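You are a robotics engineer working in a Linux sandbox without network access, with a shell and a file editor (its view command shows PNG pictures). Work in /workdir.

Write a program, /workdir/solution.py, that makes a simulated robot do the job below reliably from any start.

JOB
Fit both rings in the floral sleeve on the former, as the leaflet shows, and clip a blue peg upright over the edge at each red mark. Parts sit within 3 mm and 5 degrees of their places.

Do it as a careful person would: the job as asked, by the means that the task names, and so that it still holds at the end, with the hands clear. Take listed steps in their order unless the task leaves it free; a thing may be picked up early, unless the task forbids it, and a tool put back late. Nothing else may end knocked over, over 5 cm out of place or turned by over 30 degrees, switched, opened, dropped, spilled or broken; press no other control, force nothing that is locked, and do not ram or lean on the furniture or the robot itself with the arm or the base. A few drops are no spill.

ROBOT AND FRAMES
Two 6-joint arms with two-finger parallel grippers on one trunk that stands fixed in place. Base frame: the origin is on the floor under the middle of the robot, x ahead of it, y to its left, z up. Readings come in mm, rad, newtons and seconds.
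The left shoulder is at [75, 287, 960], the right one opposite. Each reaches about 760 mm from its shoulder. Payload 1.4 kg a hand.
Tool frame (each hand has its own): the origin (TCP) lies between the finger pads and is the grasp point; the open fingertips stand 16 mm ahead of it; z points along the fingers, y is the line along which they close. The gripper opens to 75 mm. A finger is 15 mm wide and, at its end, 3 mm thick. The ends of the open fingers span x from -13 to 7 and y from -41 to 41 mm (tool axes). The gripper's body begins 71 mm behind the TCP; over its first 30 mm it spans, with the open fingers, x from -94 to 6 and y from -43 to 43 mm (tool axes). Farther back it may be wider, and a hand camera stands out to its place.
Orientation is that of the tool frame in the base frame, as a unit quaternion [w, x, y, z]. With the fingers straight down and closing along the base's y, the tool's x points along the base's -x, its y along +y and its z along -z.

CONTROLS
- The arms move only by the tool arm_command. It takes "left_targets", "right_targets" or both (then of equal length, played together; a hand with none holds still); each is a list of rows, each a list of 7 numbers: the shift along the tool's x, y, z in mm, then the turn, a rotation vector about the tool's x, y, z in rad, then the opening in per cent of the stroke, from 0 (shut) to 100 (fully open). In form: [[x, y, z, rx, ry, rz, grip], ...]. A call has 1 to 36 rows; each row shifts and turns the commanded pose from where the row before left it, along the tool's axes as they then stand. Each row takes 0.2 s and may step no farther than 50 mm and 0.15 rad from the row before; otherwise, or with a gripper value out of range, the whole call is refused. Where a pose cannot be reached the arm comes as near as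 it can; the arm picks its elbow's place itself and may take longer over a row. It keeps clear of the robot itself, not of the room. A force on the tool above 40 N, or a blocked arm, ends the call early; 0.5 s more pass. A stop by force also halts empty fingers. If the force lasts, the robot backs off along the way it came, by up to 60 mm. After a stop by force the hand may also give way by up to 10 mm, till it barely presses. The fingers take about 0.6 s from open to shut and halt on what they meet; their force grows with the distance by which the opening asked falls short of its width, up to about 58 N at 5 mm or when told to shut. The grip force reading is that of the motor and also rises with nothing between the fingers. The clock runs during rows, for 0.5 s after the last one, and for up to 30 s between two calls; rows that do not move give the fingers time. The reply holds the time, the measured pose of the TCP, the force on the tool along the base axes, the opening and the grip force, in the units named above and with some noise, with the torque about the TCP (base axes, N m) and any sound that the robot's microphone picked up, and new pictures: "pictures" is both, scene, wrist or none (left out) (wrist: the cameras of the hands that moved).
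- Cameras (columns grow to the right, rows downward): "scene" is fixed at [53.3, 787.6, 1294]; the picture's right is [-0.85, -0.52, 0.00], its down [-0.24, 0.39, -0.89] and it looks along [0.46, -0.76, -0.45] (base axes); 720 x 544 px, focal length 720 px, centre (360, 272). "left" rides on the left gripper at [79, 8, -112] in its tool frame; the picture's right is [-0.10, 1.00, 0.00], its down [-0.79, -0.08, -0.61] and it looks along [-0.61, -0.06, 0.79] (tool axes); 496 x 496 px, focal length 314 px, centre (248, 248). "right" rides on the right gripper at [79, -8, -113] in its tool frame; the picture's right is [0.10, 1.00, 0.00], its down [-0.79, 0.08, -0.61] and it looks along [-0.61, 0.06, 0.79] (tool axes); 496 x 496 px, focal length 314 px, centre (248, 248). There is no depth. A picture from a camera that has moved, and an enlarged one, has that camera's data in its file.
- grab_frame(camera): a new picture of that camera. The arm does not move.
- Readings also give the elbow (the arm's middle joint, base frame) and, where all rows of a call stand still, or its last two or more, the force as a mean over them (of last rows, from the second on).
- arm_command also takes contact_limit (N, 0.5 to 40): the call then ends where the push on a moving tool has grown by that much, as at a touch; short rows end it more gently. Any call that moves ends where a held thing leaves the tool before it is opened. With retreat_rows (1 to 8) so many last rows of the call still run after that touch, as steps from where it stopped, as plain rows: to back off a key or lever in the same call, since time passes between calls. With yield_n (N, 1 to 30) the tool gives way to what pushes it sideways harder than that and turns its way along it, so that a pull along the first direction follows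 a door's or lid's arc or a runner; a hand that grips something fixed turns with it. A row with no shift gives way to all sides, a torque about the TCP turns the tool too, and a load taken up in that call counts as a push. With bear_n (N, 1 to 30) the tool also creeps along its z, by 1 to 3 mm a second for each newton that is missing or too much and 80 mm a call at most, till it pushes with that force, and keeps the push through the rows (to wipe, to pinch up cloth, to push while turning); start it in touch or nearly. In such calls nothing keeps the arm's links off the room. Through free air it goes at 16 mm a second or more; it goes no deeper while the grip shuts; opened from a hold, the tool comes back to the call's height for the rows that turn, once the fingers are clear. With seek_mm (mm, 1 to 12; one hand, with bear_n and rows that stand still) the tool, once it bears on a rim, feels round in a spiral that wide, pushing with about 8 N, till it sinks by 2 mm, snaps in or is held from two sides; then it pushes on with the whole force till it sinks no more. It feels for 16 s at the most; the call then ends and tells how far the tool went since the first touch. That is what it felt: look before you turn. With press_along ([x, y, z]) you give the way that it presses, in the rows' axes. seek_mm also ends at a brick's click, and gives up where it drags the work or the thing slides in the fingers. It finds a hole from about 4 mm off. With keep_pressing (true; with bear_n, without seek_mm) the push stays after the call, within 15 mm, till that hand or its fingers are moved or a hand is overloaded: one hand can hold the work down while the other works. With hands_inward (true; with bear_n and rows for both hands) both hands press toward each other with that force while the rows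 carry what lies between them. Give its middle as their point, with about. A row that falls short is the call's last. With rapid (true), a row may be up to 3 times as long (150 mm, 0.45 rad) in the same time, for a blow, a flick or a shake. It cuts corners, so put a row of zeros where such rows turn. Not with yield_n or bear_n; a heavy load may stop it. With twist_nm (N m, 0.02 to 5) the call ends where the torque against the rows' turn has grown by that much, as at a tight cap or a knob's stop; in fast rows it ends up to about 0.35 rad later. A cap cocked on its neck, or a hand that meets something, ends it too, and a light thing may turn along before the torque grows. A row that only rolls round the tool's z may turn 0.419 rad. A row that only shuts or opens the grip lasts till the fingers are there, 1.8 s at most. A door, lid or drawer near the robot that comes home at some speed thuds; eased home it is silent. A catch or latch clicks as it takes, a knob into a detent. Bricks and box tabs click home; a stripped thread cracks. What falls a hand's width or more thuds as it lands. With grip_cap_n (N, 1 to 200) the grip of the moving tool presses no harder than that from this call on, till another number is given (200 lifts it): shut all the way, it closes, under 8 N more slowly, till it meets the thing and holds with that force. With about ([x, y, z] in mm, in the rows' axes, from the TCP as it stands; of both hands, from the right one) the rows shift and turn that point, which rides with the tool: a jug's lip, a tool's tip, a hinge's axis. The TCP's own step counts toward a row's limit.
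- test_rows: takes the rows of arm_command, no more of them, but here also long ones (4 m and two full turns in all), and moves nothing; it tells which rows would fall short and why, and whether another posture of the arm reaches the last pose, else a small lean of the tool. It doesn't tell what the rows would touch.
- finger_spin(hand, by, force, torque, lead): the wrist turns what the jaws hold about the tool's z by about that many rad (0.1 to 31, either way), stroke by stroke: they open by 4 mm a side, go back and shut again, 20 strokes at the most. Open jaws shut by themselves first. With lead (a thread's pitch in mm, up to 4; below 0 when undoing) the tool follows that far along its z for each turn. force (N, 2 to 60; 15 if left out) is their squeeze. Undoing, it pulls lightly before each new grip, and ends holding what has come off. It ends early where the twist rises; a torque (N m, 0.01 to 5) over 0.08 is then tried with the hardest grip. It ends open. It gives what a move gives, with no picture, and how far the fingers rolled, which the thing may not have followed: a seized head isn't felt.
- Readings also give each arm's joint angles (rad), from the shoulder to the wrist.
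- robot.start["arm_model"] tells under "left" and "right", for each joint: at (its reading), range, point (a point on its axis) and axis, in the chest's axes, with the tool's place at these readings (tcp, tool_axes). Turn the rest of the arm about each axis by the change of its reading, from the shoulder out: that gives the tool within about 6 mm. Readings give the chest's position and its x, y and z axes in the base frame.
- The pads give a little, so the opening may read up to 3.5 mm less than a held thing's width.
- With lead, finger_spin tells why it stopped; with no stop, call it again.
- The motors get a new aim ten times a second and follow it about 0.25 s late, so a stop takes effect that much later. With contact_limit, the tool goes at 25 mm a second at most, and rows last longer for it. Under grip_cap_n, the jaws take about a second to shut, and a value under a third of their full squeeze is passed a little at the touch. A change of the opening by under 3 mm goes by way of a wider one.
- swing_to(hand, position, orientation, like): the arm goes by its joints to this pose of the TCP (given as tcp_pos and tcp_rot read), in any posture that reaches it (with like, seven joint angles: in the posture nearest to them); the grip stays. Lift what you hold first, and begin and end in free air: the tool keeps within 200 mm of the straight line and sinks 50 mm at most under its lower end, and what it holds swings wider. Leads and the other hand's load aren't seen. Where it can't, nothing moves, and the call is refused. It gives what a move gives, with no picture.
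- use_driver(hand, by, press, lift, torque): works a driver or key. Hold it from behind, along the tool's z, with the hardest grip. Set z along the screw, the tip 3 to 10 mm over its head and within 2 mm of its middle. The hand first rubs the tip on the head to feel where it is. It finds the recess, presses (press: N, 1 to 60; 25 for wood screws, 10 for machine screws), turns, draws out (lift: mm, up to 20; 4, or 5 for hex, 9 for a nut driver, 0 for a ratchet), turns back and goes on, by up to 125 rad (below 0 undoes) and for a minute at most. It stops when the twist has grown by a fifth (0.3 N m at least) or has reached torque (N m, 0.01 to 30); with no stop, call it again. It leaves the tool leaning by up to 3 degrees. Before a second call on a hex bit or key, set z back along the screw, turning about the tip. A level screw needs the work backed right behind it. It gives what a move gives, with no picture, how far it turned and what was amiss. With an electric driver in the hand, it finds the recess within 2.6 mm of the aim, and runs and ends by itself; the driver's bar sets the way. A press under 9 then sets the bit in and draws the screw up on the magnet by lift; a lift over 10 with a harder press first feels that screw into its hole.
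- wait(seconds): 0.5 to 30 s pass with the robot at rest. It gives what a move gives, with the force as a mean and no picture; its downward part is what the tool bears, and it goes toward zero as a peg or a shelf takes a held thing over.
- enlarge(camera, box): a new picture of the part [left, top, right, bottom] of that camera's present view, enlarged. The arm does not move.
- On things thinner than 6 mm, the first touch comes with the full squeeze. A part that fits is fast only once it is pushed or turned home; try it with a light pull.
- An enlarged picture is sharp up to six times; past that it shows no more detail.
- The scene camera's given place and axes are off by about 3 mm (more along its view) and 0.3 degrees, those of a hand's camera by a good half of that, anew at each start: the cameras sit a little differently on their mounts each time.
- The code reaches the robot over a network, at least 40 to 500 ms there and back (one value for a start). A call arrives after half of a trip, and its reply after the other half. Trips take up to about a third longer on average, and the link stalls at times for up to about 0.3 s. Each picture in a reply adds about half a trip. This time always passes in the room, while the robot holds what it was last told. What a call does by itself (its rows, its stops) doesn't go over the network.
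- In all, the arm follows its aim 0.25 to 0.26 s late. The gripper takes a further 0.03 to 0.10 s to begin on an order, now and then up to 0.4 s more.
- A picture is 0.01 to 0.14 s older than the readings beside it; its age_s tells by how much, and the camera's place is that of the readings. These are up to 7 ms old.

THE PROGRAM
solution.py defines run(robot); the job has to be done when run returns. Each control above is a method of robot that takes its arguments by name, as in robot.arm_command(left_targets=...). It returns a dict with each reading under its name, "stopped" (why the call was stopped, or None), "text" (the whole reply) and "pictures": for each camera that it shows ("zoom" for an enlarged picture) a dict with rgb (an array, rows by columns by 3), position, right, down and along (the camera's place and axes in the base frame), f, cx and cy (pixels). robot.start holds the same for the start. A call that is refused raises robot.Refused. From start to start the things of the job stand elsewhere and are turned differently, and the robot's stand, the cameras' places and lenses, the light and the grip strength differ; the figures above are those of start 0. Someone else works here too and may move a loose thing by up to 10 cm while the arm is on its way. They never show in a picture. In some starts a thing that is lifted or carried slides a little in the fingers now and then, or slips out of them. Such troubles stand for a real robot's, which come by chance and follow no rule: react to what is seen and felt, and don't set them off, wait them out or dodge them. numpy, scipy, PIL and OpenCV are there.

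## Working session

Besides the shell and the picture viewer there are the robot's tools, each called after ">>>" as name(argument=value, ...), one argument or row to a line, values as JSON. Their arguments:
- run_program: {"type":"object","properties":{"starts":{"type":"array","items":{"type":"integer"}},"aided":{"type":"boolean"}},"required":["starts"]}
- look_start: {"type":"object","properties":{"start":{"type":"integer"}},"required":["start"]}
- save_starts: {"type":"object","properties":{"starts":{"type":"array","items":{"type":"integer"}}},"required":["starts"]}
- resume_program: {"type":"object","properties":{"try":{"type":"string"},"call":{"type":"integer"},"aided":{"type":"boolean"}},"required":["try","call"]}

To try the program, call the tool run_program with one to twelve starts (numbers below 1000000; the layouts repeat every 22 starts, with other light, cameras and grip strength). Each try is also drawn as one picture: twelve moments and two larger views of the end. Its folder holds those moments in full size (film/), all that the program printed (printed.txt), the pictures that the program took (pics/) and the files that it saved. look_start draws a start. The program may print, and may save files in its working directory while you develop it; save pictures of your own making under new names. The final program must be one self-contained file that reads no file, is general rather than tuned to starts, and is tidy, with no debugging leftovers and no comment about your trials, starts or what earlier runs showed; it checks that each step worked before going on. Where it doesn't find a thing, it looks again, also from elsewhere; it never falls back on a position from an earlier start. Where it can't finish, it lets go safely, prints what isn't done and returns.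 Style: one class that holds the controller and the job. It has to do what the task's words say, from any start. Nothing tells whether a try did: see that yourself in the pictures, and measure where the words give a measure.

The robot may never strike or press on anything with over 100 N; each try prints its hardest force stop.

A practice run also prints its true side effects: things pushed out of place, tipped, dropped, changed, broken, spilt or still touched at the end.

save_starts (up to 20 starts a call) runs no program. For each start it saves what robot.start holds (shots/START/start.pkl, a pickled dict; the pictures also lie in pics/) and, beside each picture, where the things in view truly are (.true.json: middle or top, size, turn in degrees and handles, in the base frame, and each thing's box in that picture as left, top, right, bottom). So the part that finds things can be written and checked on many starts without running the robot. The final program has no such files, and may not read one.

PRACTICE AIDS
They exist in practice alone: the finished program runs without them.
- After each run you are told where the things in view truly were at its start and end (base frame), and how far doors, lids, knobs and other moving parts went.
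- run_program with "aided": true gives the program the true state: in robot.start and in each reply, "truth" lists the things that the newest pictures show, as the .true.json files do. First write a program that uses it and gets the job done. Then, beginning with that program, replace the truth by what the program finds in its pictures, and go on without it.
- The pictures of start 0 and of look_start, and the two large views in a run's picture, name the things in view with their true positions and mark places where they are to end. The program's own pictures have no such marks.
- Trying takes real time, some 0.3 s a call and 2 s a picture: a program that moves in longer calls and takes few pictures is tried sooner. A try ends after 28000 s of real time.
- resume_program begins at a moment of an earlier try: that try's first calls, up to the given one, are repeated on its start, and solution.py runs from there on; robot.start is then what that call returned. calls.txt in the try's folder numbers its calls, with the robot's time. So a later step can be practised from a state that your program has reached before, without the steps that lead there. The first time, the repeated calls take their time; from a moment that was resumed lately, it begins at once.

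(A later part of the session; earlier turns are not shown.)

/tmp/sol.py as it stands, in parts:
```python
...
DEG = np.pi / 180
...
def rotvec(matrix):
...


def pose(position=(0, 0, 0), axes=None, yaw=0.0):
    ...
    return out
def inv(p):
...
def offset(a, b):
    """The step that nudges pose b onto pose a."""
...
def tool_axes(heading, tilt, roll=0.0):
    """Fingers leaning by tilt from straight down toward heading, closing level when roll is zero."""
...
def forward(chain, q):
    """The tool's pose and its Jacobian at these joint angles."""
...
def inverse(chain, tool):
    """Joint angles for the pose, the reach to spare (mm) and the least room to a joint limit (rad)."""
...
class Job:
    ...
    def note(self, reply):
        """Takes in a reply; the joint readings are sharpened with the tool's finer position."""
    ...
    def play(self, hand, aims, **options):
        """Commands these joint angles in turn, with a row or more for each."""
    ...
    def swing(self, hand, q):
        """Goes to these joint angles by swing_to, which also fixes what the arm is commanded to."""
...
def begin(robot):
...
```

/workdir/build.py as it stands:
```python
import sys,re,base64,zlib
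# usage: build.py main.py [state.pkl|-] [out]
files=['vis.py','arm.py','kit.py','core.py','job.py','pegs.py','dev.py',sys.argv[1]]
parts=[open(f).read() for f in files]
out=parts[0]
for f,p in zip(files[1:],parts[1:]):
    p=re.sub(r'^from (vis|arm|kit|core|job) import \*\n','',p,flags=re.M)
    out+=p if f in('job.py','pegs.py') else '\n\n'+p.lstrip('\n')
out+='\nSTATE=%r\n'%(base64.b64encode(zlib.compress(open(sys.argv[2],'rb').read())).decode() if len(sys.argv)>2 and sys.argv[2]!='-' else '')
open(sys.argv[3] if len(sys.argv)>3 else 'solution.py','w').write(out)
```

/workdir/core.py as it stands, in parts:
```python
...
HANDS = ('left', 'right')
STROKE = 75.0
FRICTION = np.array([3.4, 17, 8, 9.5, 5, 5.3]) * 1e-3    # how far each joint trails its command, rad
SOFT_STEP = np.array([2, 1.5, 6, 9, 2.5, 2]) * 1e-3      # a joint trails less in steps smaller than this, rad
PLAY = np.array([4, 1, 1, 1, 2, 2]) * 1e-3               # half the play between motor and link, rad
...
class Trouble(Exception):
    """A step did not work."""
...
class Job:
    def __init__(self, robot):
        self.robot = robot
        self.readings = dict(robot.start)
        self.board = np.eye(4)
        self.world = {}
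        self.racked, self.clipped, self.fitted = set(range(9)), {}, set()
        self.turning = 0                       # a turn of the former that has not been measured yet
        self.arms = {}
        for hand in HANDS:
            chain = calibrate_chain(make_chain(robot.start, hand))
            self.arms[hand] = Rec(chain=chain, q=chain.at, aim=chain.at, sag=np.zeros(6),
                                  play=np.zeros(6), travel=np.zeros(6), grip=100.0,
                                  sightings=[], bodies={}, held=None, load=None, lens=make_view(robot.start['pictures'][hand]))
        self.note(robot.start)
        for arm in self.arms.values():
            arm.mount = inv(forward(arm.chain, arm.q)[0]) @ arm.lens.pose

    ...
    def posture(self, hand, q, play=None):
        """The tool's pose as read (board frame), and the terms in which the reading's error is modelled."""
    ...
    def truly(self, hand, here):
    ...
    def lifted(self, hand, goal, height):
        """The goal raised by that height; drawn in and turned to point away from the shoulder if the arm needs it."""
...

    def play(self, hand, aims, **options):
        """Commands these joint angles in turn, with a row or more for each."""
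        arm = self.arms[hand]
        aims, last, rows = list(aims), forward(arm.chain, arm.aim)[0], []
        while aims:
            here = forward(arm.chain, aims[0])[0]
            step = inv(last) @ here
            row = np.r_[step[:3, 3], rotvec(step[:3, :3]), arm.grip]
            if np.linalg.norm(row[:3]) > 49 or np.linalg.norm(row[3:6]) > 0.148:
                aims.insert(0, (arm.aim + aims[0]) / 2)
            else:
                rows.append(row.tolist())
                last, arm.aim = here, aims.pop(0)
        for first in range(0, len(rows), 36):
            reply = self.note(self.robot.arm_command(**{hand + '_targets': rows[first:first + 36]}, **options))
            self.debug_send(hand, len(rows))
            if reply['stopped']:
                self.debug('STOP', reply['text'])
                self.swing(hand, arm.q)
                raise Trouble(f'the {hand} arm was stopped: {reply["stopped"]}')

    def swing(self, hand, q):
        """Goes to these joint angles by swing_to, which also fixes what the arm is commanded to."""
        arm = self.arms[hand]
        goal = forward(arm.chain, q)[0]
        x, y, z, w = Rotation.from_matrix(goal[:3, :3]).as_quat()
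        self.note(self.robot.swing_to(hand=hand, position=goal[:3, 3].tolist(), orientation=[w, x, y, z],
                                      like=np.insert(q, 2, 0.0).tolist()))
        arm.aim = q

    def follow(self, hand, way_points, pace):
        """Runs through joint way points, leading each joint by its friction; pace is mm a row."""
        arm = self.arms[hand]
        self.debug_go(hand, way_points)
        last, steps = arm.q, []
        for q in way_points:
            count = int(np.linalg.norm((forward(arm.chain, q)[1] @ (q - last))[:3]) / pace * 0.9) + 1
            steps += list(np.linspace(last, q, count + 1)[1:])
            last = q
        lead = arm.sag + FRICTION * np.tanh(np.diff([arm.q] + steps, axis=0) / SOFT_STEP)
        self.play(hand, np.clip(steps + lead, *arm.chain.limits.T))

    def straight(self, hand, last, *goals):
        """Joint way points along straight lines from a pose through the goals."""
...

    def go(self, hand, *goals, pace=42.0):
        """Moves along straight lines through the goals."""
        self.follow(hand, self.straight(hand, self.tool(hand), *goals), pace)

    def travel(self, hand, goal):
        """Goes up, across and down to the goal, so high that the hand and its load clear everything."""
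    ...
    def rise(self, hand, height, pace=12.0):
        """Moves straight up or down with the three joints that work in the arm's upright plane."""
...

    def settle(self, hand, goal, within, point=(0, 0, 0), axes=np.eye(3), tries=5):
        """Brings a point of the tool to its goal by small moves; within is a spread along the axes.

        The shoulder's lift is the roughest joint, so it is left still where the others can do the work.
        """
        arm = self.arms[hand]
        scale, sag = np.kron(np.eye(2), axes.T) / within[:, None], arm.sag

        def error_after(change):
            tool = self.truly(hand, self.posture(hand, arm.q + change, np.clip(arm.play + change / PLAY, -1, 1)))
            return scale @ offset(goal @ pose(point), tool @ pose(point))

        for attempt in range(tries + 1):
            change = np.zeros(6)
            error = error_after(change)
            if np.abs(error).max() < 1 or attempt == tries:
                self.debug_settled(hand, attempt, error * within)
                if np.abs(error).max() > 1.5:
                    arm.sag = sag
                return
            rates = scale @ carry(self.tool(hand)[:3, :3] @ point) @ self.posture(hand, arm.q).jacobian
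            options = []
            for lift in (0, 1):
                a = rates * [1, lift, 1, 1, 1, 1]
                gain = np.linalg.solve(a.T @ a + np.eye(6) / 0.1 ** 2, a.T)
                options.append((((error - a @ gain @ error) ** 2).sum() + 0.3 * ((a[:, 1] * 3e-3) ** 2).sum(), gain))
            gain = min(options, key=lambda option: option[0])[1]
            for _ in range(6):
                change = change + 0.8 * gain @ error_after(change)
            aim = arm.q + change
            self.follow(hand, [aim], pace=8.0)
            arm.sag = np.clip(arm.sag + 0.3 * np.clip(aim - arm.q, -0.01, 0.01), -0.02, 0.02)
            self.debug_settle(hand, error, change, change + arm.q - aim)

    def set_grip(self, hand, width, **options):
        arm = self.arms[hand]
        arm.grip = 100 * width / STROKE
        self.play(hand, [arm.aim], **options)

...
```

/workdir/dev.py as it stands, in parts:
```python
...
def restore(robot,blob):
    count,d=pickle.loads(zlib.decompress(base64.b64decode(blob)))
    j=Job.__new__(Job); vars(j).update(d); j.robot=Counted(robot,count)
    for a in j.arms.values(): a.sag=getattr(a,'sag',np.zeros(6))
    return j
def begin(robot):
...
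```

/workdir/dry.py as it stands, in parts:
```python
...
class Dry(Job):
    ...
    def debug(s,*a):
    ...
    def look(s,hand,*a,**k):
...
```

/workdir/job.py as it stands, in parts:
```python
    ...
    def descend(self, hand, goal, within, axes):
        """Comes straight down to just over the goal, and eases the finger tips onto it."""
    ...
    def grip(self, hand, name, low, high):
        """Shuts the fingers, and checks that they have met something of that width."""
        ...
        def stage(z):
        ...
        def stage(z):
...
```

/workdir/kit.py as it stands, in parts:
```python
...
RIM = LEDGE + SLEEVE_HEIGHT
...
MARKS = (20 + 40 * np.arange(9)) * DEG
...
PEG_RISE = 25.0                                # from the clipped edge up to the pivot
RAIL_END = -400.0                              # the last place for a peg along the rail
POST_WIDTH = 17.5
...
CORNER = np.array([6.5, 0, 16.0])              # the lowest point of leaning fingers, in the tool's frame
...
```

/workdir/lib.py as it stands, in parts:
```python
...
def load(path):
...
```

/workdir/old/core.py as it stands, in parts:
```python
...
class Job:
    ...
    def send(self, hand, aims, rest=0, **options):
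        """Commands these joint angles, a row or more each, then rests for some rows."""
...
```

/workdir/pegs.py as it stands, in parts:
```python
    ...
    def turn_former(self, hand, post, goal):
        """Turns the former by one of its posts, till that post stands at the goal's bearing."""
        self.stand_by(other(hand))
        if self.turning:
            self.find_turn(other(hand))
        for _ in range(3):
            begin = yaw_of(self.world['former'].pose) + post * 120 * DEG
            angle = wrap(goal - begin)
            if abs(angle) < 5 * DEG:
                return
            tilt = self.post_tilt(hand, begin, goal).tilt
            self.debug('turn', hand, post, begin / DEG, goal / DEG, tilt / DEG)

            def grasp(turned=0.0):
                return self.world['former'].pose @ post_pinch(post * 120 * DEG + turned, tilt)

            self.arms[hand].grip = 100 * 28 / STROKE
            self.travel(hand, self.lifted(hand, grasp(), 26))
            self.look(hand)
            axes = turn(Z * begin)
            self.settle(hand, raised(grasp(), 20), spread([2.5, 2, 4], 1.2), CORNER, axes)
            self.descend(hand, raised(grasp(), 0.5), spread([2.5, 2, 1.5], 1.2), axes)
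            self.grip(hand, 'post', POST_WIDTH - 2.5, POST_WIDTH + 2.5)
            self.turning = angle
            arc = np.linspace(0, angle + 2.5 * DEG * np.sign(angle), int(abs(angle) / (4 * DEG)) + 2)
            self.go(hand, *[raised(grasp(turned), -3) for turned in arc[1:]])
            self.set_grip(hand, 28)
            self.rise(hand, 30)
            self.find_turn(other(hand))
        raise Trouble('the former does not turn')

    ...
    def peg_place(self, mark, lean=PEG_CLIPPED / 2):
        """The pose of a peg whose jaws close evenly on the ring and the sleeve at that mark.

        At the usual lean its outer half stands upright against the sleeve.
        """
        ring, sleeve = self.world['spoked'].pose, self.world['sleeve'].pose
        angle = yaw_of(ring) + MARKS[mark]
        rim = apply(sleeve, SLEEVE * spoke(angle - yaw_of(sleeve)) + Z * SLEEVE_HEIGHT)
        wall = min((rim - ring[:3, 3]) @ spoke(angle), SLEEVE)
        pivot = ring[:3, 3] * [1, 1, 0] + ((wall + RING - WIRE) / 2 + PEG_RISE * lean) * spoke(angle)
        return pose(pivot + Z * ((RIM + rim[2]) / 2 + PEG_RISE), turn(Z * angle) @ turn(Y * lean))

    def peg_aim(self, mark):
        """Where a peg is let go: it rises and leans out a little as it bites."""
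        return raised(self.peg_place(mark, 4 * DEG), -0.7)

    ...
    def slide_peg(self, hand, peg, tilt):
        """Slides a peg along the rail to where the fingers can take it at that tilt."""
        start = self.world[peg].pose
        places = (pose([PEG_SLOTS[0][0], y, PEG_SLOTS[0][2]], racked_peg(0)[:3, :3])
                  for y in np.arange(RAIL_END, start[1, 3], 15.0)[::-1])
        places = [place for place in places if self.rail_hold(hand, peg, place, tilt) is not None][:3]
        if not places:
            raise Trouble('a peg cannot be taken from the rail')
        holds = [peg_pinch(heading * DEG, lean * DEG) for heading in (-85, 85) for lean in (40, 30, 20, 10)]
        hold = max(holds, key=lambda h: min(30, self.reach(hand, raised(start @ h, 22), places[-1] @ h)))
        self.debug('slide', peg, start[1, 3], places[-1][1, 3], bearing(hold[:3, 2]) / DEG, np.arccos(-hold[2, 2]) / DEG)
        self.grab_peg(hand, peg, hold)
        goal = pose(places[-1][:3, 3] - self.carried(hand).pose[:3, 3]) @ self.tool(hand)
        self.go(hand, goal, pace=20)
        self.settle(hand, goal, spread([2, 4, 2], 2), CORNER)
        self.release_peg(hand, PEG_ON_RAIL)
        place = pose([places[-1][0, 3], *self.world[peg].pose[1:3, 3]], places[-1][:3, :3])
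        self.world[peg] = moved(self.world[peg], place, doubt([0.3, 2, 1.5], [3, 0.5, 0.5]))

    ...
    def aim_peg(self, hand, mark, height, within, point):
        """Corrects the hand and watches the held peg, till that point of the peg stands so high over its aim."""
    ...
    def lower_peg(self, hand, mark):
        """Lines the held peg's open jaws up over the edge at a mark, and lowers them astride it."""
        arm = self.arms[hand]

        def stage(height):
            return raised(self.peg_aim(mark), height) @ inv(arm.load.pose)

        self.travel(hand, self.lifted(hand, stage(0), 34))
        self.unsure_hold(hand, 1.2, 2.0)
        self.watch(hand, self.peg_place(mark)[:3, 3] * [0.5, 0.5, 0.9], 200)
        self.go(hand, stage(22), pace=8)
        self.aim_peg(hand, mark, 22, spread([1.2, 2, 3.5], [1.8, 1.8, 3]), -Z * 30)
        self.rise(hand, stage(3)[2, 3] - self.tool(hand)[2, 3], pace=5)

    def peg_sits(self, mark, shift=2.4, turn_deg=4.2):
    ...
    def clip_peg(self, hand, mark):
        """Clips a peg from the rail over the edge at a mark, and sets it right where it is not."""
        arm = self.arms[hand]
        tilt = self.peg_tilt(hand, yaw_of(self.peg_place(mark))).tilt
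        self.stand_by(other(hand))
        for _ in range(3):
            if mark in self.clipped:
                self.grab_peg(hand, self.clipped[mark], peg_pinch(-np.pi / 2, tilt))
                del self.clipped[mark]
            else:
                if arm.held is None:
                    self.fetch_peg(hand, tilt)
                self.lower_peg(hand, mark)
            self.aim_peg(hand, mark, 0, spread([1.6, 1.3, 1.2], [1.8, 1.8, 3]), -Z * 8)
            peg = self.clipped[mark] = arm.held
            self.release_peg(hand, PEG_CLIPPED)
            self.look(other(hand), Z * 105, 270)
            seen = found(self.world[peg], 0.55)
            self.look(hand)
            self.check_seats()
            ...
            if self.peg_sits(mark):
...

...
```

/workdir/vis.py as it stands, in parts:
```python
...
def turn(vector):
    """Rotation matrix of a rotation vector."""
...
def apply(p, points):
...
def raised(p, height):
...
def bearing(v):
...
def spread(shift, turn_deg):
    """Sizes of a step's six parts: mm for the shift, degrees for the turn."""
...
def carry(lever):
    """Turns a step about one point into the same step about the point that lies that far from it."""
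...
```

```bash
cd /workdir && grep -n '' runs/026_start1/log.txt | sed -n '545,613p' | cut -c1-200 | grep -v '   L[0-9]*[lr] sc.*board'; python3 - <<'E'
import pickle,numpy as np
np.set_printoptions(precision=1,suppress=True,linewidth=220,sign=' ',floatmode='fixed')
R=pickle.load(open('/tmp/sends.pkl','rb'))
xs=[x for x in R if x['run']=='026_start1' and 450<=x['call']<=471]
for x in xs:
    print(int(x['call']),x['h'],int(x['n']),'sp %.0f'%x['spare'],'move',(x['J']@(x['q']-x['q0']))[:3],'trail',(x['aim']-x['q'])*1e3,x['force'])
E
```

```text
546:[416 t574]    settled 0 [ 0.6  1.3 -1.1] [-0.2 -0.   0.5]
547:[417 t575] grip 5.4 56.2
548:[420 t583] TRUE sleeve [685.0, -58.0, 832.0] ring [686. -59. 889.] 0:+1.5 1:+1.5 2:+1.5 3:+33.5 4:+4.5 5:+3.5 6:+3.5 7:+3.5 8:+2.5
550:[420 t583]   L155r sc0.71 [ 0.4  0.6 -1.3][ 1.1  0.1 -0.4] load:69/0.93
551:[421 t583] TRUE sleeve [685.0, -58.0, 832.0] ring [686. -59. 889.] 0:+1.5 1:+1.5 2:+1.5 3:+33.5 4:+4.5 5:+3.5 6:+3.5 7:+3.5 8:+2.5
553:[421 t583]   L156l sc0.76 [0.1 0.2 0. ][-1.1  0.8 -0.7] load:46/0.96
554:[425 t588]    settled 3 [ 0.1 -0.2 -0.7] [ 0.1 -0.3 -0.1]
555:[426 t588] TRUE sleeve [685.0, -58.0, 832.0] ring [686. -59. 889.] 0:+1.5 1:+1.5 2:+1.5 3:+23.5 4:+4.5 5:+3.5 6:+3.5 7:+3.5 8:+2.5
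557:[426 t588]   L157r sc0.66 [ 0.   0.2 -0. ][-0.  -0.   0.1] load:58/0.84
558:[427 t588] TRUE sleeve [685.0, -58.0, 832.0] ring [686. -59. 889.] 0:+1.5 1:+1.5 2:+1.5 3:+23.5 4:+4.5 5:+3.5 6:+3.5 7:+3.5 8:+2.5
560:[427 t588]   L158l sc0.79 [-0.1  0.  -0.1][-0.1  0.   0.2] load:48/0.98
561:[427 t588] peg error 22 [-1.64  1.34 -0.44] [0.1  0.33 0.1 ]
562:[429 t592]    settled 2 [ 0.1 -1.1  2.6] [-0.1  0.   0.1]
563:[430 t592] TRUE sleeve [685.0, -58.0, 832.0] ring [686. -59. 889.] 0:+1.5 1:+1.5 2:+1.5 3:+21.5 4:+4.5 5:+3.5 6:+3.5 7:+3.5 8:+2.5
565:[430 t592]   L159l sc0.76 [ 0.  -0.2  0.2][ 0.1 -0.1  0.2] load:48/0.98
566:[430 t592] peg error 22 [-0.14  1.12 -2.54] [-0.07 -0.01  0.09]
567:[435 t597]    settled 4 [-1.3 -2.1  3.6] [-0.1  0.1  0.1]
568:[436 t597] TRUE sleeve [685.0, -58.0, 832.0] ring [686. -59. 889.] 0:+2.5 1:+1.5 2:+1.5 3:-1.5 4:+4.5 5:+3.5 6:+3.5 7:+3.5 8:+3.5
570:[436 t597]   L160l sc0.78 [ 0.3 -0.1  0.2][-0.  -0.   0.1] load:43/0.98
571:[436 t597] peg error 0 [ 1.15  2.08 -3.57] [ 0.11 -0.1   0.03]
572:[437 t599]    settled 1 [-0.8 -1.   0.9] [0.2 0.1 0.2]
573:[438 t599] TRUE sleeve [685.0, -58.0, 832.0] ring [686. -59. 889.] 0:+2.5 1:+2.5 2:+1.5 3:+0.5 4:+4.5 5:+3.5 6:+3.5 7:+3.5 8:+3.5
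575:[438 t599]   L161r sc0.63 [ 0.1 -0.  -0.1][0.1 0.  0. ] load:65/0.82
576:[439 t599] TRUE sleeve [685.0, -58.0, 832.0] ring [686. -59. 889.] 0:+2.5 1:+2.5 2:+1.5 3:+0.5 4:+4.5 5:+3.5 6:+3.5 7:+3.5 8:+3.5
578:[439 t599]   L162l sc0.80 [-0.1 -0.1  0.1][-0.   0.   0.1] load:44/0.98
579:[439 t599] peg error 0 [ 0.45  1.44 -1.44] [-0.12 -0.29 -0.1 ]
580:[443 t604]    settled 4 [-1.5 -1.3  3.2] [-0.   0.1  0.3]
581:[444 t604] TRUE sleeve [685.0, -58.0, 832.0] ring [686. -59. 889.] 0:+2.5 1:+2.5 2:+1.5 3:-1.5 4:+4.5 5:+3.5 6:+3.5 7:+3.5 8:+3.5
583:[444 t604]   L163l sc0.78 [0.4 0.1 0.1][ 0.  -0.   0.1] load:43/0.98
584:[444 t604] peg error 0 [ 1.35  1.02 -3.2 ] [-0.01 -0.08 -0.19]
585:[446 t607]    settled 2 [-0.5  0.4  0.5] [0.4 0.1 0.4]
586:[447 t607] TRUE sleeve [685.0, -58.0, 832.0] ring [686. -59. 889.] 0:+2.5 1:+2.5 2:+1.5 3:+1.5 4:+4.5 5:+3.5 6:+3.5 7:+3.5 8:+3.5
588:[447 t607]   L164r sc0.67 [-0.   0.1 -0.1][-0.  -0.   0.1] load:66/0.86
589:[448 t607] TRUE sleeve [685.0, -58.0, 832.0] ring [686. -59. 889.] 0:+2.5 1:+2.5 2:+1.5 3:+1.5 4:+4.5 5:+3.5 6:+3.5 7:+3.5 8:+3.5
591:[448 t607]   L165l sc0.80 [-0.2 -0.2  0.1][-0.   0.   0.1] load:44/0.98
592:[448 t607] peg error 0 [ 0.42  0.02 -0.97] [-0.32 -0.08 -0.36]
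593:[451 t612] TRUE sleeve [685.0, -64.0, 846.0] ring [685. -59. 888.] 0:+14.5 1:+7.5 2:+5.5 3:+8.5 4:+20.5 5:+23.5 6:+26.5 7:+25.5 8:+21.5
596:[452 t612] TRUE sleeve [685.0, -64.0, 846.0] ring [685. -59. 888.] 0:+14.5 1:+7.5 2:+5.5 3:+8.5 4:+20.5 5:+23.5 6:+26.5 7:+25.5 8:+21.5
599:[452 t612] placed spoked [ 0.59 -0.55  0.17] 0.22 163 0.74
600:[452 t612] placed sleeve [-0.71  1.53  3.26] 1.12 57 0.7
601:[452 t612] peg placed 3 [-1.08 -1.27  0.26] [ 3.13 -3.81  0.88] 74 0.5
602:[454 t618] TRUE sleeve [685.0, -64.0, 846.0] ring [685. -59. 888.] 0:+14.5 1:+7.5 2:+5.5 3:+8.5 4:+20.5 5:+23.5 6:+26.5 7:+25.5 8:+21.5
605:[460 t624]    settled 5 [-1.7 -2.   6.8] [ 0.4 -0.2  0.1]
606:[461 t625] grip 7.0 56.4
607:[465 t629]    settled 4 [-1.7 -1.3  1.9] [-0.   0.1  0.1]
608:[466 t629] TRUE sleeve [687.0, -62.0, 843.0] ring [685. -59. 889.] 0:+17.5 1:+10.5 2:+6.5 3:-3.5 4:+13.5 5:+15.5 6:+19.5 7:+21.5 8:+22.5
611:[466 t629] SURPRISE left [-0.39 -0.86  0.52] [-0.    0.27  0.54]
612:[466 t629]   L173l sc0.68 [ 1.7  2.9 -1.1][2.2 0.8 0.2] load:43/0.86
613:[466 t629] peg error 0 [ 2.61 -1.58 -2.92] [-1.29 -2.09 -0.08]
450 1 3 sp 29 move [-2.0 -1.6 23.2] trail [ -2.4  35.2 -55.1  37.1  -4.5  -1.6] [-2.4 -1.6 -0.6]
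453 1 4 sp 20 move [-5.9 -5.9 -1.7] trail [ -4.5  40.5 -56.3  21.9  -4.9  -3.9] [ 0.1  0.2  0.8]
455 1 3 sp 15 move [  7.0   5.6 -26.1] trail [ -6.8   9.4 -59.9  25.5 -12.4  -2.3] [ 5.0  2.1  0.2]
456 1 1 sp 17 move [ 1.8  0.2 -1.0] trail [ -8.6  12.7 -43.0  19.9  -7.3   2.8] [-0.5 -0.1 -0.4]
457 1 1 sp 17 move [-0.4 -1.3 -1.3] trail [ -8.2   8.9 -40.6  23.7  -2.1   0.4] [ 4.3  2.2  0.3]
458 1 1 sp 18 move [-0.1 -0.5 -0.9] trail [ -6.8  14.6 -55.9  31.8  -7.7  -4.9] [ 1.7  0.2  0.3]
459 1 1 sp 19 move [-0.4  0.2 -1.4] trail [ -2.4  12.3 -51.8  35.1   3.3   0.8] [ 5.8  2.3  1.3]
460 1 1 sp 20 move [-0.0 -0.3 -0.4] trail [ -3.1  12.9 -52.1  37.0   3.5  -2.0] [ 2.9  1.1 -0.3]
461 1 1 sp 20 move [-0.2  1.0 -0.4] trail [ -5.4  12.8 -53.7  39.5  -0.1  -5.4] [ 2.4  1.6  1.5]
462 1 1 sp 37 move [-5.0 -3.3  4.0] trail [ -9.4   1.6 -22.8   5.0 -11.4  -7.4] [ 1.6  1.0 -1.1]
463 1 1 sp 39 move [-0.5 -0.2 -6.2] trail [ -6.1   9.9 -21.1   4.7   3.2   0.9] [ 2.1  1.0  2.2]
464 1 1 sp 40 move [-0.2  0.4  0.3] trail [ -6.0   9.8 -30.1   8.4   3.0  -8.4] [ 2.3  0.3  1.6]
465 1 1 sp 40 move [ 0.3 -0.6 -0.3] trail [ -6.8   8.4 -25.8   3.7   4.2  -4.2] [ 1.2  1.9  1.2]
467 1 1 sp 39 move [-2.4  1.7 -0.4] trail [  0.3   5.4 -43.4  34.1  15.3  -6.7] [-0.2  0.9  0.1]
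468 1 1 sp 38 move [-0.3 -0.8  0.7] trail [ -4.2   4.9 -34.9  23.3   7.4  -0.6] [ 0.1 -0.3 -0.7]
469 1 1 sp 39 move [ 0.7 -1.4  0.5] trail [ -8.1   8.3 -39.6  21.1   7.5  -2.9] [-2.4 -0.5 -1.2]
470 1 1 sp 39 move [ 0.0 -0.4  0.2] trail [ -5.4   6.4 -31.4  12.6   8.7   0.8] [-0.5 -0.7 -1.1]
```

```bash
cd /workdir && cat > m9.py <<'E'
def run(robot):
    j=begin(robot); hand='right'; arm=j.arms[hand]
    def T(): return forward(arm.chain,arm.q)[0]
    for tag,row in (('x .04',[.04,0,0,0,0,0]),('x -.04',[-.04,0,0,0,0,0]),('rz .0004',[0,0,0,0,0,.0004]),('rz -.0004',[0,0,0,0,0,-.0004]),('rz .00004',[0,0,0,0,0,.00004])):
        a=T()
        for _ in range(8 if '00004' not in tag else 24): j.note(j.robot.arm_command(right_targets=[row+[100]]*36))
        s=inv(a)@T(); print(tag,s[:3,3],rotvec(s[:3,:3])*1e3)
    # drift with exact rows, out and back
    q0=inverse(arm.chain,pose([450,-300,1030],tool_axes(0,45*DEG)))[0]; j.swing(hand,q0); rng=np.random.default_rng(0)
    for rep in range(12):
        for _ in range(4):
            q1=q0+rng.uniform(-1,1,6)*[.3,.1,.2,.3,.4,.6]
            j.play(hand,list(np.linspace(q0,q1,16)[1:])+list(np.linspace(q1,q0-0.04,14)[1:])+list(np.linspace(q0-0.04,q0,5)[1:]))
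        e=offset(forward(arm.chain,q0)[0],T()); print(rep,e[:3],e[3:]*1e3)
E
python3 build.py m9.py
```

```text
(no output)
```

>>> run_program(
  starts=[1],
)

```text
start 1: the program ran to its end; ended at 772 s after 105 calls; force stops 0; side effects: none; picture: runs/029_start1/film.png
truly, at the start (base frame, mm): plain ring middle [579.0, 285.0, 767.0], turned -90.0 degrees; floral sleeve middle [684.0, 130.0, 807.0], turned -90.0 degrees; spoked ring middle [679.0, -300.0, 773.0], turned -90.0 degrees; blue peg middle [512.0, -196.0, 806.0], turned 0.0 degrees; blue peg middle [512.0, -227.0, 806.0], turned 0.0 degrees; blue peg middle [512.0, -258.0, 806.0], turned 0.0 degrees; blue peg middle [512.0, -289.0, 806.0], turned 0.0 degrees; blue peg middle [512.0, -320.0, 806.0], turned 0.0 degrees; blue peg middle [512.0, -351.0, 806.0], turned 0.0 degrees; blue peg middle [512.0, -382.0, 806.0], turned 0.0 degrees; blue peg middle [512.0, -413.0, 806.0], turned 0.0 degrees; blue peg middle [512.0, -444.0, 806.0], turned 0.0 degrees; blue peg lever middle [504.0, -444.0, 803.0], turned to 9.7 degrees (shut 0.0, open 15.0); blue peg lever middle [504.0, -413.0, 803.0], turned to 9.7 degrees (shut 0.0, open 15.0); blue peg lever middle [504.0, -382.0, 803.0], turned to 9.7 degrees (shut 0.0, open 15.0); blue peg lever middle [504.0, -351.0, 803.0], turned to 9.7 degrees (shut 0.0, open 15.0)
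truly, at the end (base frame, mm): plain ring middle [579.0, 285.0, 767.0], turned -90.0 degrees; floral sleeve middle [684.0, 130.0, 807.0], turned -90.0 degrees; spoked ring middle [679.0, -300.0, 773.0], turned -90.0 degrees; blue peg middle [512.0, -196.0, 806.0], turned 0.0 degrees; blue peg middle [512.0, -227.0, 806.0], turned 0.0 degrees; blue peg middle [512.0, -258.0, 806.0], turned 0.0 degrees; blue peg middle [512.0, -289.0, 806.0], turned 0.0 degrees; blue peg middle [512.0, -320.0, 806.0], turned 0.0 degrees; blue peg middle [512.0, -351.0, 806.0], turned 0.0 degrees; blue peg middle [512.0, -382.0, 806.0], turned 0.0 degrees; blue peg middle [512.0, -413.0, 806.0], turned 0.0 degrees; blue peg middle [512.0, -444.0, 806.0], turned 0.0 degrees; blue peg lever middle [504.0, -289.0, 803.0], turned to 9.7 degrees (shut 0.0, open 15.0); blue peg lever middle [504.0, -320.0, 803.0], turned to 9.7 degrees (shut 0.0, open 15.0); blue peg lever middle [504.0, -258.0, 803.0], turned to 9.7 degrees (shut 0.0, open 15.0); blue peg lever middle [504.0, -351.0, 803.0], turned to 9.7 degrees (shut 0.0, open 15.0)
truly, parts that move: blue peg lever turns from 0 (shut) to 15 (open) degrees: 9.7 at the start, 9.7 to 9.7 on the way, 9.7 at the end; blue peg lever turns from 0 (shut) to 15 (open) degrees: 9.7 at the start, 9.7 to 9.7 on the way, 9.7 at the end; blue peg lever turns from 0 (shut) to 15 (open) degrees: 9.7 at the start, 9.7 to 9.7 on the way, 9.7 at the end; blue peg lever turns from 0 (shut) to 15 (open) degrees: 9.7 at the start, 9.7 to 9.7 on the way, 9.7 at the end; blue peg lever turns from 0 (shut) to 15 (open) degrees: 9.7 at the start, 9.7 to 9.7 on the way, 9.7 at the end; blue peg lever turns from 0 (shut) to 15 (open) degrees: 9.7 at the start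, 9.7 to 9.7 on the way, 9.7 at the end; blue peg lever turns from 0 (shut) to 15 (open) degrees: 9.7 at the start, 9.7 to 9.7 on the way, 9.7 at the end
x .04 [-0.32  0.    0.09] [ 0.67 -0.77 -0.26]
x -.04 [ 0.03 -0.08 -0.  ] [ 0.09 -0.12  0.75]
rz .0004 [ 0.09  1.03 -0.23] [ 2.34 -2.44 87.74]
rz -.0004 [-0.23 -1.75  0.51] [ -3.19   5.35 -82.08]
rz .00004 [0.49 0.73 0.37] [-0.31  0.02 -2.98]
0 [-2.79  0.3  -5.52] [-1.38 18.93 -2.39]
1 [-2.44  2.53 -5.95] [ 3.86 19.26 -3.7 ]
2 [-2.75  0.6  -7.17] [ 0.15 22.5  -1.2 ]
3 [-2.26  2.49 -6.96] [-1.2  19.54 -0.14]
4 [-3.45  0.82 -7.82] [ 0.36 18.45 -0.3 ]
5 [-3.76  0.85 -6.7 ] [ 3.34 17.43 -2.33]
6 [-3.34  0.9  -6.54] [ 3.06 15.36 -1.83]
7 [-4.53  1.92 -8.  ] [ 3.54 20.68 -1.51]
8 [-5.59  0.95 -7.81] [ 6.77 21.2  -3.11]
9 [-3.58  0.4  -7.84] [ 5.7  20.48 -0.15]
10 [-4.36  0.03 -6.09] [ 5.34 20.49 -3.54]
11 [-4.75  1.1  -7.88] [ 6.12 23.94 -0.87]
```

```bash
cd /workdir && cat runs/029_start1/printed.txt
```

```text
x .04 [-0.32  0.    0.09] [ 0.67 -0.77 -0.26]
x -.04 [ 0.03 -0.08 -0.  ] [ 0.09 -0.12  0.75]
rz .0004 [ 0.09  1.03 -0.23] [ 2.34 -2.44 87.74]
rz -.0004 [-0.23 -1.75  0.51] [ -3.19   5.35 -82.08]
rz .00004 [0.49 0.73 0.37] [-0.31  0.02 -2.98]
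0 [-2.79  0.3  -5.52] [-1.38 18.93 -2.39]
1 [-2.44  2.53 -5.95] [ 3.86 19.26 -3.7 ]
2 [-2.75  0.6  -7.17] [ 0.15 22.5  -1.2 ]
3 [-2.26  2.49 -6.96] [-1.2  19.54 -0.14]
4 [-3.45  0.82 -7.82] [ 0.36 18.45 -0.3 ]
5 [-3.76  0.85 -6.7 ] [ 3.34 17.43 -2.33]
6 [-3.34  0.9  -6.54] [ 3.06 15.36 -1.83]
7 [-4.53  1.92 -8.  ] [ 3.54 20.68 -1.51]
8 [-5.59  0.95 -7.81] [ 6.77 21.2  -3.11]
9 [-3.58  0.4  -7.84] [ 5.7  20.48 -0.15]
10 [-4.36  0.03 -6.09] [ 5.34 20.49 -3.54]
11 [-4.75  1.1  -7.88] [ 6.12 23.94 -0.87]
```

```bash
cd /workdir && cat dry.py; for r in runs/026_start*; do echo $r; grep -E '\] (slide|##### clip_peg)' $r/log.txt | awk '{printf "%s ", ($3=="slide")?"slide("$5"->"$6")":$5 $6}'; echo; done
```

```text
from replay import *
S=load_solution(); from sol import *
import pickle
S.FRICTION*=0
LAY=[(634,40),(684,40),(634,-10),(634,-60),(684,-60),(534,-110),(584,-110),(684,-110)]
class Dry(Job):
    checks=True
    def __init__(s,lay,err=(0,0,0)):
        st=pickle.load(open('/workdir/shots/4/start.pkl','rb'))
        Job.__init__(s,Rec(start=st,count=0,Refused=KeyboardInterrupt)); s.board=pose([lay[0]+err[0],lay[1]+err[1],752+err[2]]); s.t=0; s.looks=0; s.next_width=6
    def survey(s):
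        s.furnish(); s.world['sleeve']=thing(sleeve_solids(),pose(SLEEVE_REST))
        for h,y,hd in (('left',330,0),('right',-300,10)):
            s.swing(h,inverse(s.arms[h].chain,pose([330, y, BOARD_HEIGHT + 280], tool_axes(hd * DEG, 15 * DEG)))[0])
            s.learn(h,s.tool(h),np.zeros(3),doubt(1,1))
        s.go('left', s.vantage('left', np.array([-40, 0, 40.0]), 0, 480))
    def debug(s,*a):
        if a[0] not in ('peg error','lower','placed','peg placed','seated','grip'): print(f'[{s.t:.0f}]',*[round(float(x),1) if isinstance(x,(float,np.floating)) else x for x in a])
    def debug_settled(s,*a): pass
    def play(s,hand,aims,**o):
        a=s.arms[hand]; n=0
        for q in aims:
            e=offset(forward(a.chain,q)[0],forward(a.chain,a.q)[0]); n+=max(1,np.ceil(np.linalg.norm(e[3:])/0.148)); a.play=np.clip(a.play+(q-a.q)/PLAY,-1,1); a.q=a.aim=q
        s.t+=0.2*n+0.9; s.robot.count+=1
        s.readings[hand+'_grip_width']=a.grip*.75 or s.grabbed(hand)
    def grabbed(s,hand):
        a=s.arms[hand]
        if a.held is not None: return s.width(hand)
        c=apply(s.tool(hand),CORNER)
        if np.hypot(*c[:2])<50: return 17.4
        d={n:gap(thing([block(c,(1,1,1))],np.eye(4)),i) for n,i in s.world.items() if isinstance(n,int)}
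        if d and min(d.values())<6: return 6.0
        return 38.6 if hand=='right' else (1.8 if c[2]<50 else 0.6)
    def swing(s,hand,q): s.arms[hand].q=s.arms[hand].aim=q
    def look(s,hand,*a,**k):
        s.looks+=1; s.t+=1.2
        for i in list(s.world.values())+[x.load for x in s.arms.values() if x.load]: i.seen,i.share=300,1.0
        return Rec(good=True)
    def confirm(s,hand,name,*a):
        p=s.world[name].pose; s.world[name].pose=pose(Z*HOME[name],yaw=yaw_of(p)); Job.confirm(s,hand,name,*a)
    def find_turn(s,hand):
        for n in('former','sleeve','spoked',*s.clipped.values()): s.world[n]=moved(s.world[n],pose(yaw=s.turning)@s.world[n].pose)
        s.turning=0
if __name__=='__main__':
  for lay in [LAY[int(k)] for k in sys.argv[1]]:
    print('=========',lay); j=Dry(lay); t0=time.process_time()
    j.run()
    print('time',j.t,'looks',j.looks,'calls',j.robot.count,'cpu',time.process_time()-t0)
runs/026_start0
right4 left5 right6 right7 left8 right0 right1 left2 right3 slide(-229.0->-280.0) 
runs/026_start1
right4 right5 right6 right7 right8 right0 right1 right2 slide(-167.0->-235.0) right3 slide(-136.0->-205.0) 
runs/026_start11
right4 left5 right6 right7 slide(-322.0->-385.0) left8 right0 slide(-291.0->-385.0) right1 slide(-260.0->-385.0) left2 right3 slide(-229.0->-385.0) 
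runs/026_start9
right4 right5 right6 right7 right8 right0 right1 right2 right3 
```

```bash
cd /workdir && mkdir -p old6 && cp vis.py arm.py kit.py core.py job.py pegs.py dev.py dry.py old6/ && python3 - <<'E'
import re
def sub(f,a,b):
    s=open(f).read(); assert s.count(a)==1,(f,a,s.count(a)); open(f,'w').write(s.replace(a,b))
s=open('core.py').read()
a=s.index('    def play(self, hand, aims'); b=s.index('    def swing(self')
s=s[:a]+'''    def send(self, hand, rows, **options):
        for first in range(0, len(rows), 36):
            reply = self.note(self.robot.arm_command(**{hand + '_targets': rows[first:first + 36]}, **options))
            self.debug_send(hand, len(rows))
            if reply['stopped']:
                self.debug('STOP', reply['text'])
                self.swing(hand, self.arms[hand].q)
                raise Trouble(f'the {hand} arm was stopped: {reply["stopped"]}')

    def play(self, hand, aims, opening=None):
        """Commands these joint angles in turn, with a row or more for each; then opens the fingers so wide."""
        arm = self.arms[hand]
        aims, rows = list(aims), []
        while aims:
            step = inv(arm.commanded) @ forward(arm.chain, aims[0])[0]
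            shift, spin = step[:3, 3].round(1), rotvec(step[:3, :3]).round(3)    # the robot rounds finer rows
            if np.linalg.norm(shift) > 49 or np.linalg.norm(spin) > 0.148:
                aims.insert(0, (arm.aim + aims[0]) / 2)
            else:
                rows.append([*shift.tolist(), *spin.tolist(), arm.grip])
                arm.commanded, arm.aim = arm.commanded @ pose(shift, turn(spin)), aims.pop(0)
        if opening is not None:
            rows += [STILL + [arm.grip], STILL + [100 * opening / STROKE]]
            arm.grip = rows[-1][-1]
        self.send(hand, rows)

'''+s[b:]
open('core.py','w').write(s)
sub('core.py','STROKE = 75.0\n','STROKE = 75.0\nSTILL = [0.0] * 6\n')
sub('core.py',"        arm.aim = q\n\n    def follow(self, hand, way_points, pace):","        arm.commanded, arm.aim = goal, q\n\n    def follow(self, hand, way_points, pace, opening=None):")
sub('core.py',"self.play(hand, np.clip(steps + lead, *arm.chain.limits.T))","self.play(hand, np.clip(steps + lead, *arm.chain.limits.T), opening)")
sub('core.py',"aim=chain.at, sag=np.zeros(6),","aim=chain.at, commanded=chain.tool, sag=np.zeros(6),")
sub('core.py','''    def go(self, hand, *goals, pace=42.0):
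        """Moves along straight lines through the goals."""
        self.follow(hand, self.straight(hand, self.tool(hand), *goals), pace)
''','''    def go(self, hand, *goals, pace=42.0, opening=None):
        """Moves along straight lines through the goals."""
        self.follow(hand, self.straight(hand, self.tool(hand), *goals), pace, opening)
''')
sub('core.py','''    def settle(self, hand, goal''','''    def sink(self, hand, goal, point):
        """Lowers a point of the tool to its goal in one move, near the shoulder's height.

        A joint that sticks spoils the height, so the shoulder is made to run too; the fingers' tilt takes that up.
        """
        arm = self.arms[hand]
        q, play = arm.q - [0, 0.016, 0, 0, 0, 0], np.r_[arm.play[0], -1, 1, -1, arm.play[4:]]
        for _ in range(3):
            here = self.posture(hand, q, play)
            tool = self.truly(hand, here)
            rates = (carry(tool[:3, :3] @ point) @ here.jacobian)[:3, 2:4]
            q[2:4] += np.linalg.lstsq(rates, apply(goal, point) - apply(tool, point), rcond=None)[0]
        arm.sag[1:4] = 0
        self.follow(hand, [q], pace=4.5)
        self.debug_sunk(hand, goal, point)

    def settle(self, hand, goal''')
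sub('core.py','''        The shoulder's lift is the roughest joint, so it is left still where the others can do the work.
''','''        The shoulder's lift is the roughest joint, so it is left still where the others can do the work.
        Returns whether the point has come near its goal.
''')
sub('core.py','''                if np.abs(error).max() > 1.5:
                    arm.sag = sag
                return
''','''                near = np.abs(error).max() < 1.5
                arm.sag = arm.sag if near else sag
                return near
''')
sub('core.py','''        arm.grip = 100 * width / STROKE
        self.play(hand, [arm.aim], **options)''','''        arm.grip = 100 * width / STROKE
        self.send(hand, [STILL + [arm.grip]], **options)''')
sub('core.py',"-0.02, 0.02)","-0.03, 0.03)")
sub('pegs.py','''            self.arms[hand].grip = 100 * 28 / STROKE
            self.travel(hand, self.lifted(hand, grasp(), 26))
            self.look(hand)
            axes = turn(Z * begin)
            self.settle(hand, raised(grasp(), 20), spread([2.5, 2, 4], 1.2), CORNER, axes)
            self.descend(hand, raised(grasp(), 0.5), spread([2.5, 2, 1.5], 1.2), axes)
            self.grip(hand, 'post', POST_WIDTH - 2.5, POST_WIDTH + 2.5)
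            self.turning = angle
            arc = np.linspace(0, angle + 2.5 * DEG * np.sign(angle), int(abs(angle) / (4 * DEG)) + 2)
            self.go(hand, *[raised(grasp(turned), -3) for turned in arc[1:]])
            self.set_grip(hand, 28)
''','''            self.arms[hand].grip = 100 * 33 / STROKE
            self.travel(hand, self.lifted(hand, grasp(), 28))
            self.look(hand)
            axes = turn(Z * begin)
            if not self.settle(hand, raised(grasp(), 23), spread([3, 2, 5], 1.3), CORNER, axes):
                raise Trouble('the fingers do not line up with the post')
            self.sink(hand, raised(grasp(), 0.5), CORNER)
            if not self.settle(hand, raised(grasp(), 0.5), spread([3, 2.5, 2], 2.2), CORNER, axes, tries=3):
                raise Trouble('the fingers do not get down beside the post')
            self.grip(hand, 'post', POST_WIDTH - 2.5, POST_WIDTH + 2.5)
            self.turning = angle
            arc = np.linspace(0, angle + 2.5 * DEG * np.sign(angle), int(abs(angle) / (6.5 * DEG)) + 2)
            self.go(hand, *[raised(grasp(turned), -3) for turned in arc[1:]], opening=33)
''')
sub('pegs.py','''        At the usual lean its outer half stands upright against the sleeve.
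''','''        At the usual lean its outer half stands upright against the sleeve. Pegs creep upward while the shade
        is handled, so the place lies the lower the more pegs are still to come.
''')
sub('pegs.py','''        return pose(pivot + Z * ((RIM + rim[2]) / 2 + PEG_RISE), turn(Z * angle) @ turn(Y * lean))''','''        height = (RIM + rim[2]) / 2 + PEG_RISE - PEG_CREEP * (len(MARKS) - len(self.clipped))
        return pose(pivot + Z * height, turn(Z * angle) @ turn(Y * lean))''')
sub('pegs.py',"self.peg_place(mark, 4 * DEG), -0.7)","self.peg_place(mark, 4 * DEG), -0.4)")
sub('kit.py',"RAIL_END =","PEG_CREEP = 0.2                                # how far a peg rides up while one more is fitted\nRAIL_END =")
sub('pegs.py','''        self.go(hand, goal, pace=20)
        self.settle(hand, goal, spread([2, 4, 2], 2), CORNER)''','''        self.go(hand, raised(self.tool(hand), 7), raised(goal, 7), goal, pace=25)
        self.settle(hand, goal, spread([2.5, 5, 2], 2.5), CORNER, tries=4)''')
sub('pegs.py','''        self.aim_peg(hand, mark, 22, spread([1.2, 2, 3.5], [1.8, 1.8, 3]), -Z * 30)
        self.rise(hand, stage(3)[2, 3] - self.tool(hand)[2, 3], pace=5)
''','''        self.aim_peg(hand, mark, 22, spread([1.2, 2.5, 4], [1.8, 1.8, 3]), -Z * 30)
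        point = apply(arm.load.pose, -Z * 8)
        self.sink(hand, stage(0), point)
        return self.settle(hand, stage(0), spread([2, 1.7, 1.6], [2.5, 2.5, 3.5]), point, self.peg_aim(mark)[:3, :3], tries=3)
''')
sub('pegs.py','''and lowers them astride it."""''','''and lowers them astride it.

        Returns whether the peg has got to where it is let go.
        """''')
sub('pegs.py','''        for _ in range(3):
            if mark in self.clipped:''','''        for _ in range(3):
            ready = False
            if mark in self.clipped:''')
sub('pegs.py','''                self.lower_peg(hand, mark)
            self.aim_peg(hand, mark, 0, spread([1.6, 1.3, 1.2], [1.8, 1.8, 3]), -Z * 8)
''','''                ready = self.lower_peg(hand, mark)
            if not ready:
                self.aim_peg(hand, mark, 0, spread([2, 1.5, 1.5], [2, 2, 3]), -Z * 8)
''')
open('dev.py','a').write('''
def _debug_sunk(self,hand,goal,point):
    a=self.arms[hand]; T=self.tool(hand); e=offset(T@pose(point),goal@pose(point)); ax=tool_axes(bearing(goal[:3,1])-np.pi/2,0)
    self.debug('SUNK',hand,'ahead,side,up',np.array([-ax[:,0]@e[:3],ax[:,1]@e[:3],e[2]]).round(1),(ax.T@e[3:]/DEG).round(1),'spare',round(inverse(a.chain,forward(a.chain,a.q)[0])[1]),'trail',((a.aim-a.q)*1e3).round())
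Job.debug_sunk=_debug_sunk
''')
sub('dev.py',"    for a in j.arms.values(): a.sag=getattr(a,'sag',np.zeros(6))\n","")
sub('dry.py',"    def play(s,hand,aims,**o):\n","    def debug_sunk(s,*a): pass\n    def send(s,hand,rows,**o): s.play(hand,[s.arms[hand].q])\n    def play(s,hand,aims,opening=None):\n        if opening: s.arms[hand].grip=opening/.75\n")
open('m2.py','w').write('def run(robot):\n    begin(robot).run()\n')
E
python3 build.py m2.py && (python3 dry.py 01 | grep -vE '#####|\] (turn|fetch|plan|hold)' | cut -c1-200 | tail -40)
```

```text
[132] NEAR right [-3, -3, -3, -3, -2, 2, 3] attempt turn_former go
[134] NEAR right [-2, 3, 11] attempt turn_former rise
[144] NEAR right [1, 4, 11] clip_peg fetch_peg rise
[162] NEAR right [9, 9, 11] clip_peg release_peg rise
[179] NEAR left [-3, -3, -3, -3, 0, -6, -9, -7, 1, -3, -9, -8, 0] attempt turn_former go
[182] NEAR left [-8, -8, -7] attempt turn_former rise
[191] NEAR left [2, 5, 11] clip_peg fetch_peg rise
[206] NEAR left [9, 9, 9] clip_peg release_peg rise
[224] NEAR right [1, 4, 11] clip_peg fetch_peg rise
[242] NEAR right [10, 10, 12] clip_peg release_peg rise
[254] NEAR right [-3, -3, -3, -3, -2, 2, 2] attempt turn_former go
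[256] NEAR right [-2, 3, 11] attempt turn_former rise
[257] slide 6 -322.0 -370.0 -85.0 30.0
[269] NEAR right [9, 9, 9] slide_peg release_peg rise
[277] NEAR right [1, 4, 11] clip_peg fetch_peg rise
[295] NEAR right [10, 10, 12] clip_peg release_peg rise
[311] NEAR left [-3, -3, -3, -3, 0, -6, -9, -7, 1, -3, -9, -8, -9] attempt turn_former go
[315] NEAR left [-9, -8, -8] attempt turn_former rise
[323] NEAR left [1, 4, 11] clip_peg fetch_peg rise
[340] NEAR left [9, 9, 9] clip_peg release_peg rise
[347] slide 5 -291.0 -370.0 -85.0 20.0
[361] NEAR right [9, 9, 9] slide_peg release_peg rise
[368] NEAR right [1, 4, 11] clip_peg fetch_peg rise
[386] NEAR right [10, 10, 12] clip_peg release_peg rise
[398] NEAR right [-3, -3, -3, -3, -2, 2, 3] attempt turn_former go
[400] NEAR right [-2, 3, 11] attempt turn_former rise
[402] slide 4 -260.0 -370.0 -85.0 10.0
[415] NEAR right [9, 9, 10] slide_peg release_peg rise
[423] NEAR right [1, 4, 11] clip_peg fetch_peg rise
[441] NEAR right [10, 10, 12] clip_peg release_peg rise
[457] NEAR left [-3, -3, -3, -3, 0, -6, -9, -7, 1, -3, -9, -8, -9] attempt turn_former go
[460] NEAR left [-9, -8, -8] attempt turn_former rise
[469] NEAR left [-1, 3, 11] clip_peg fetch_peg rise
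[486] NEAR left [9, 9, 9] clip_peg release_peg rise
[493] slide 3 -229.0 -370.0 85.0 40.0
[504] NEAR right [9, 9, 9] slide_peg release_peg rise
[516] NEAR right [1, 4, 11] clip_peg fetch_peg rise
[534] NEAR right [10, 10, 12] clip_peg release_peg rise
Done.
time 544.6000000000005 looks 108 calls 198 cpu 34.887252411999995
```

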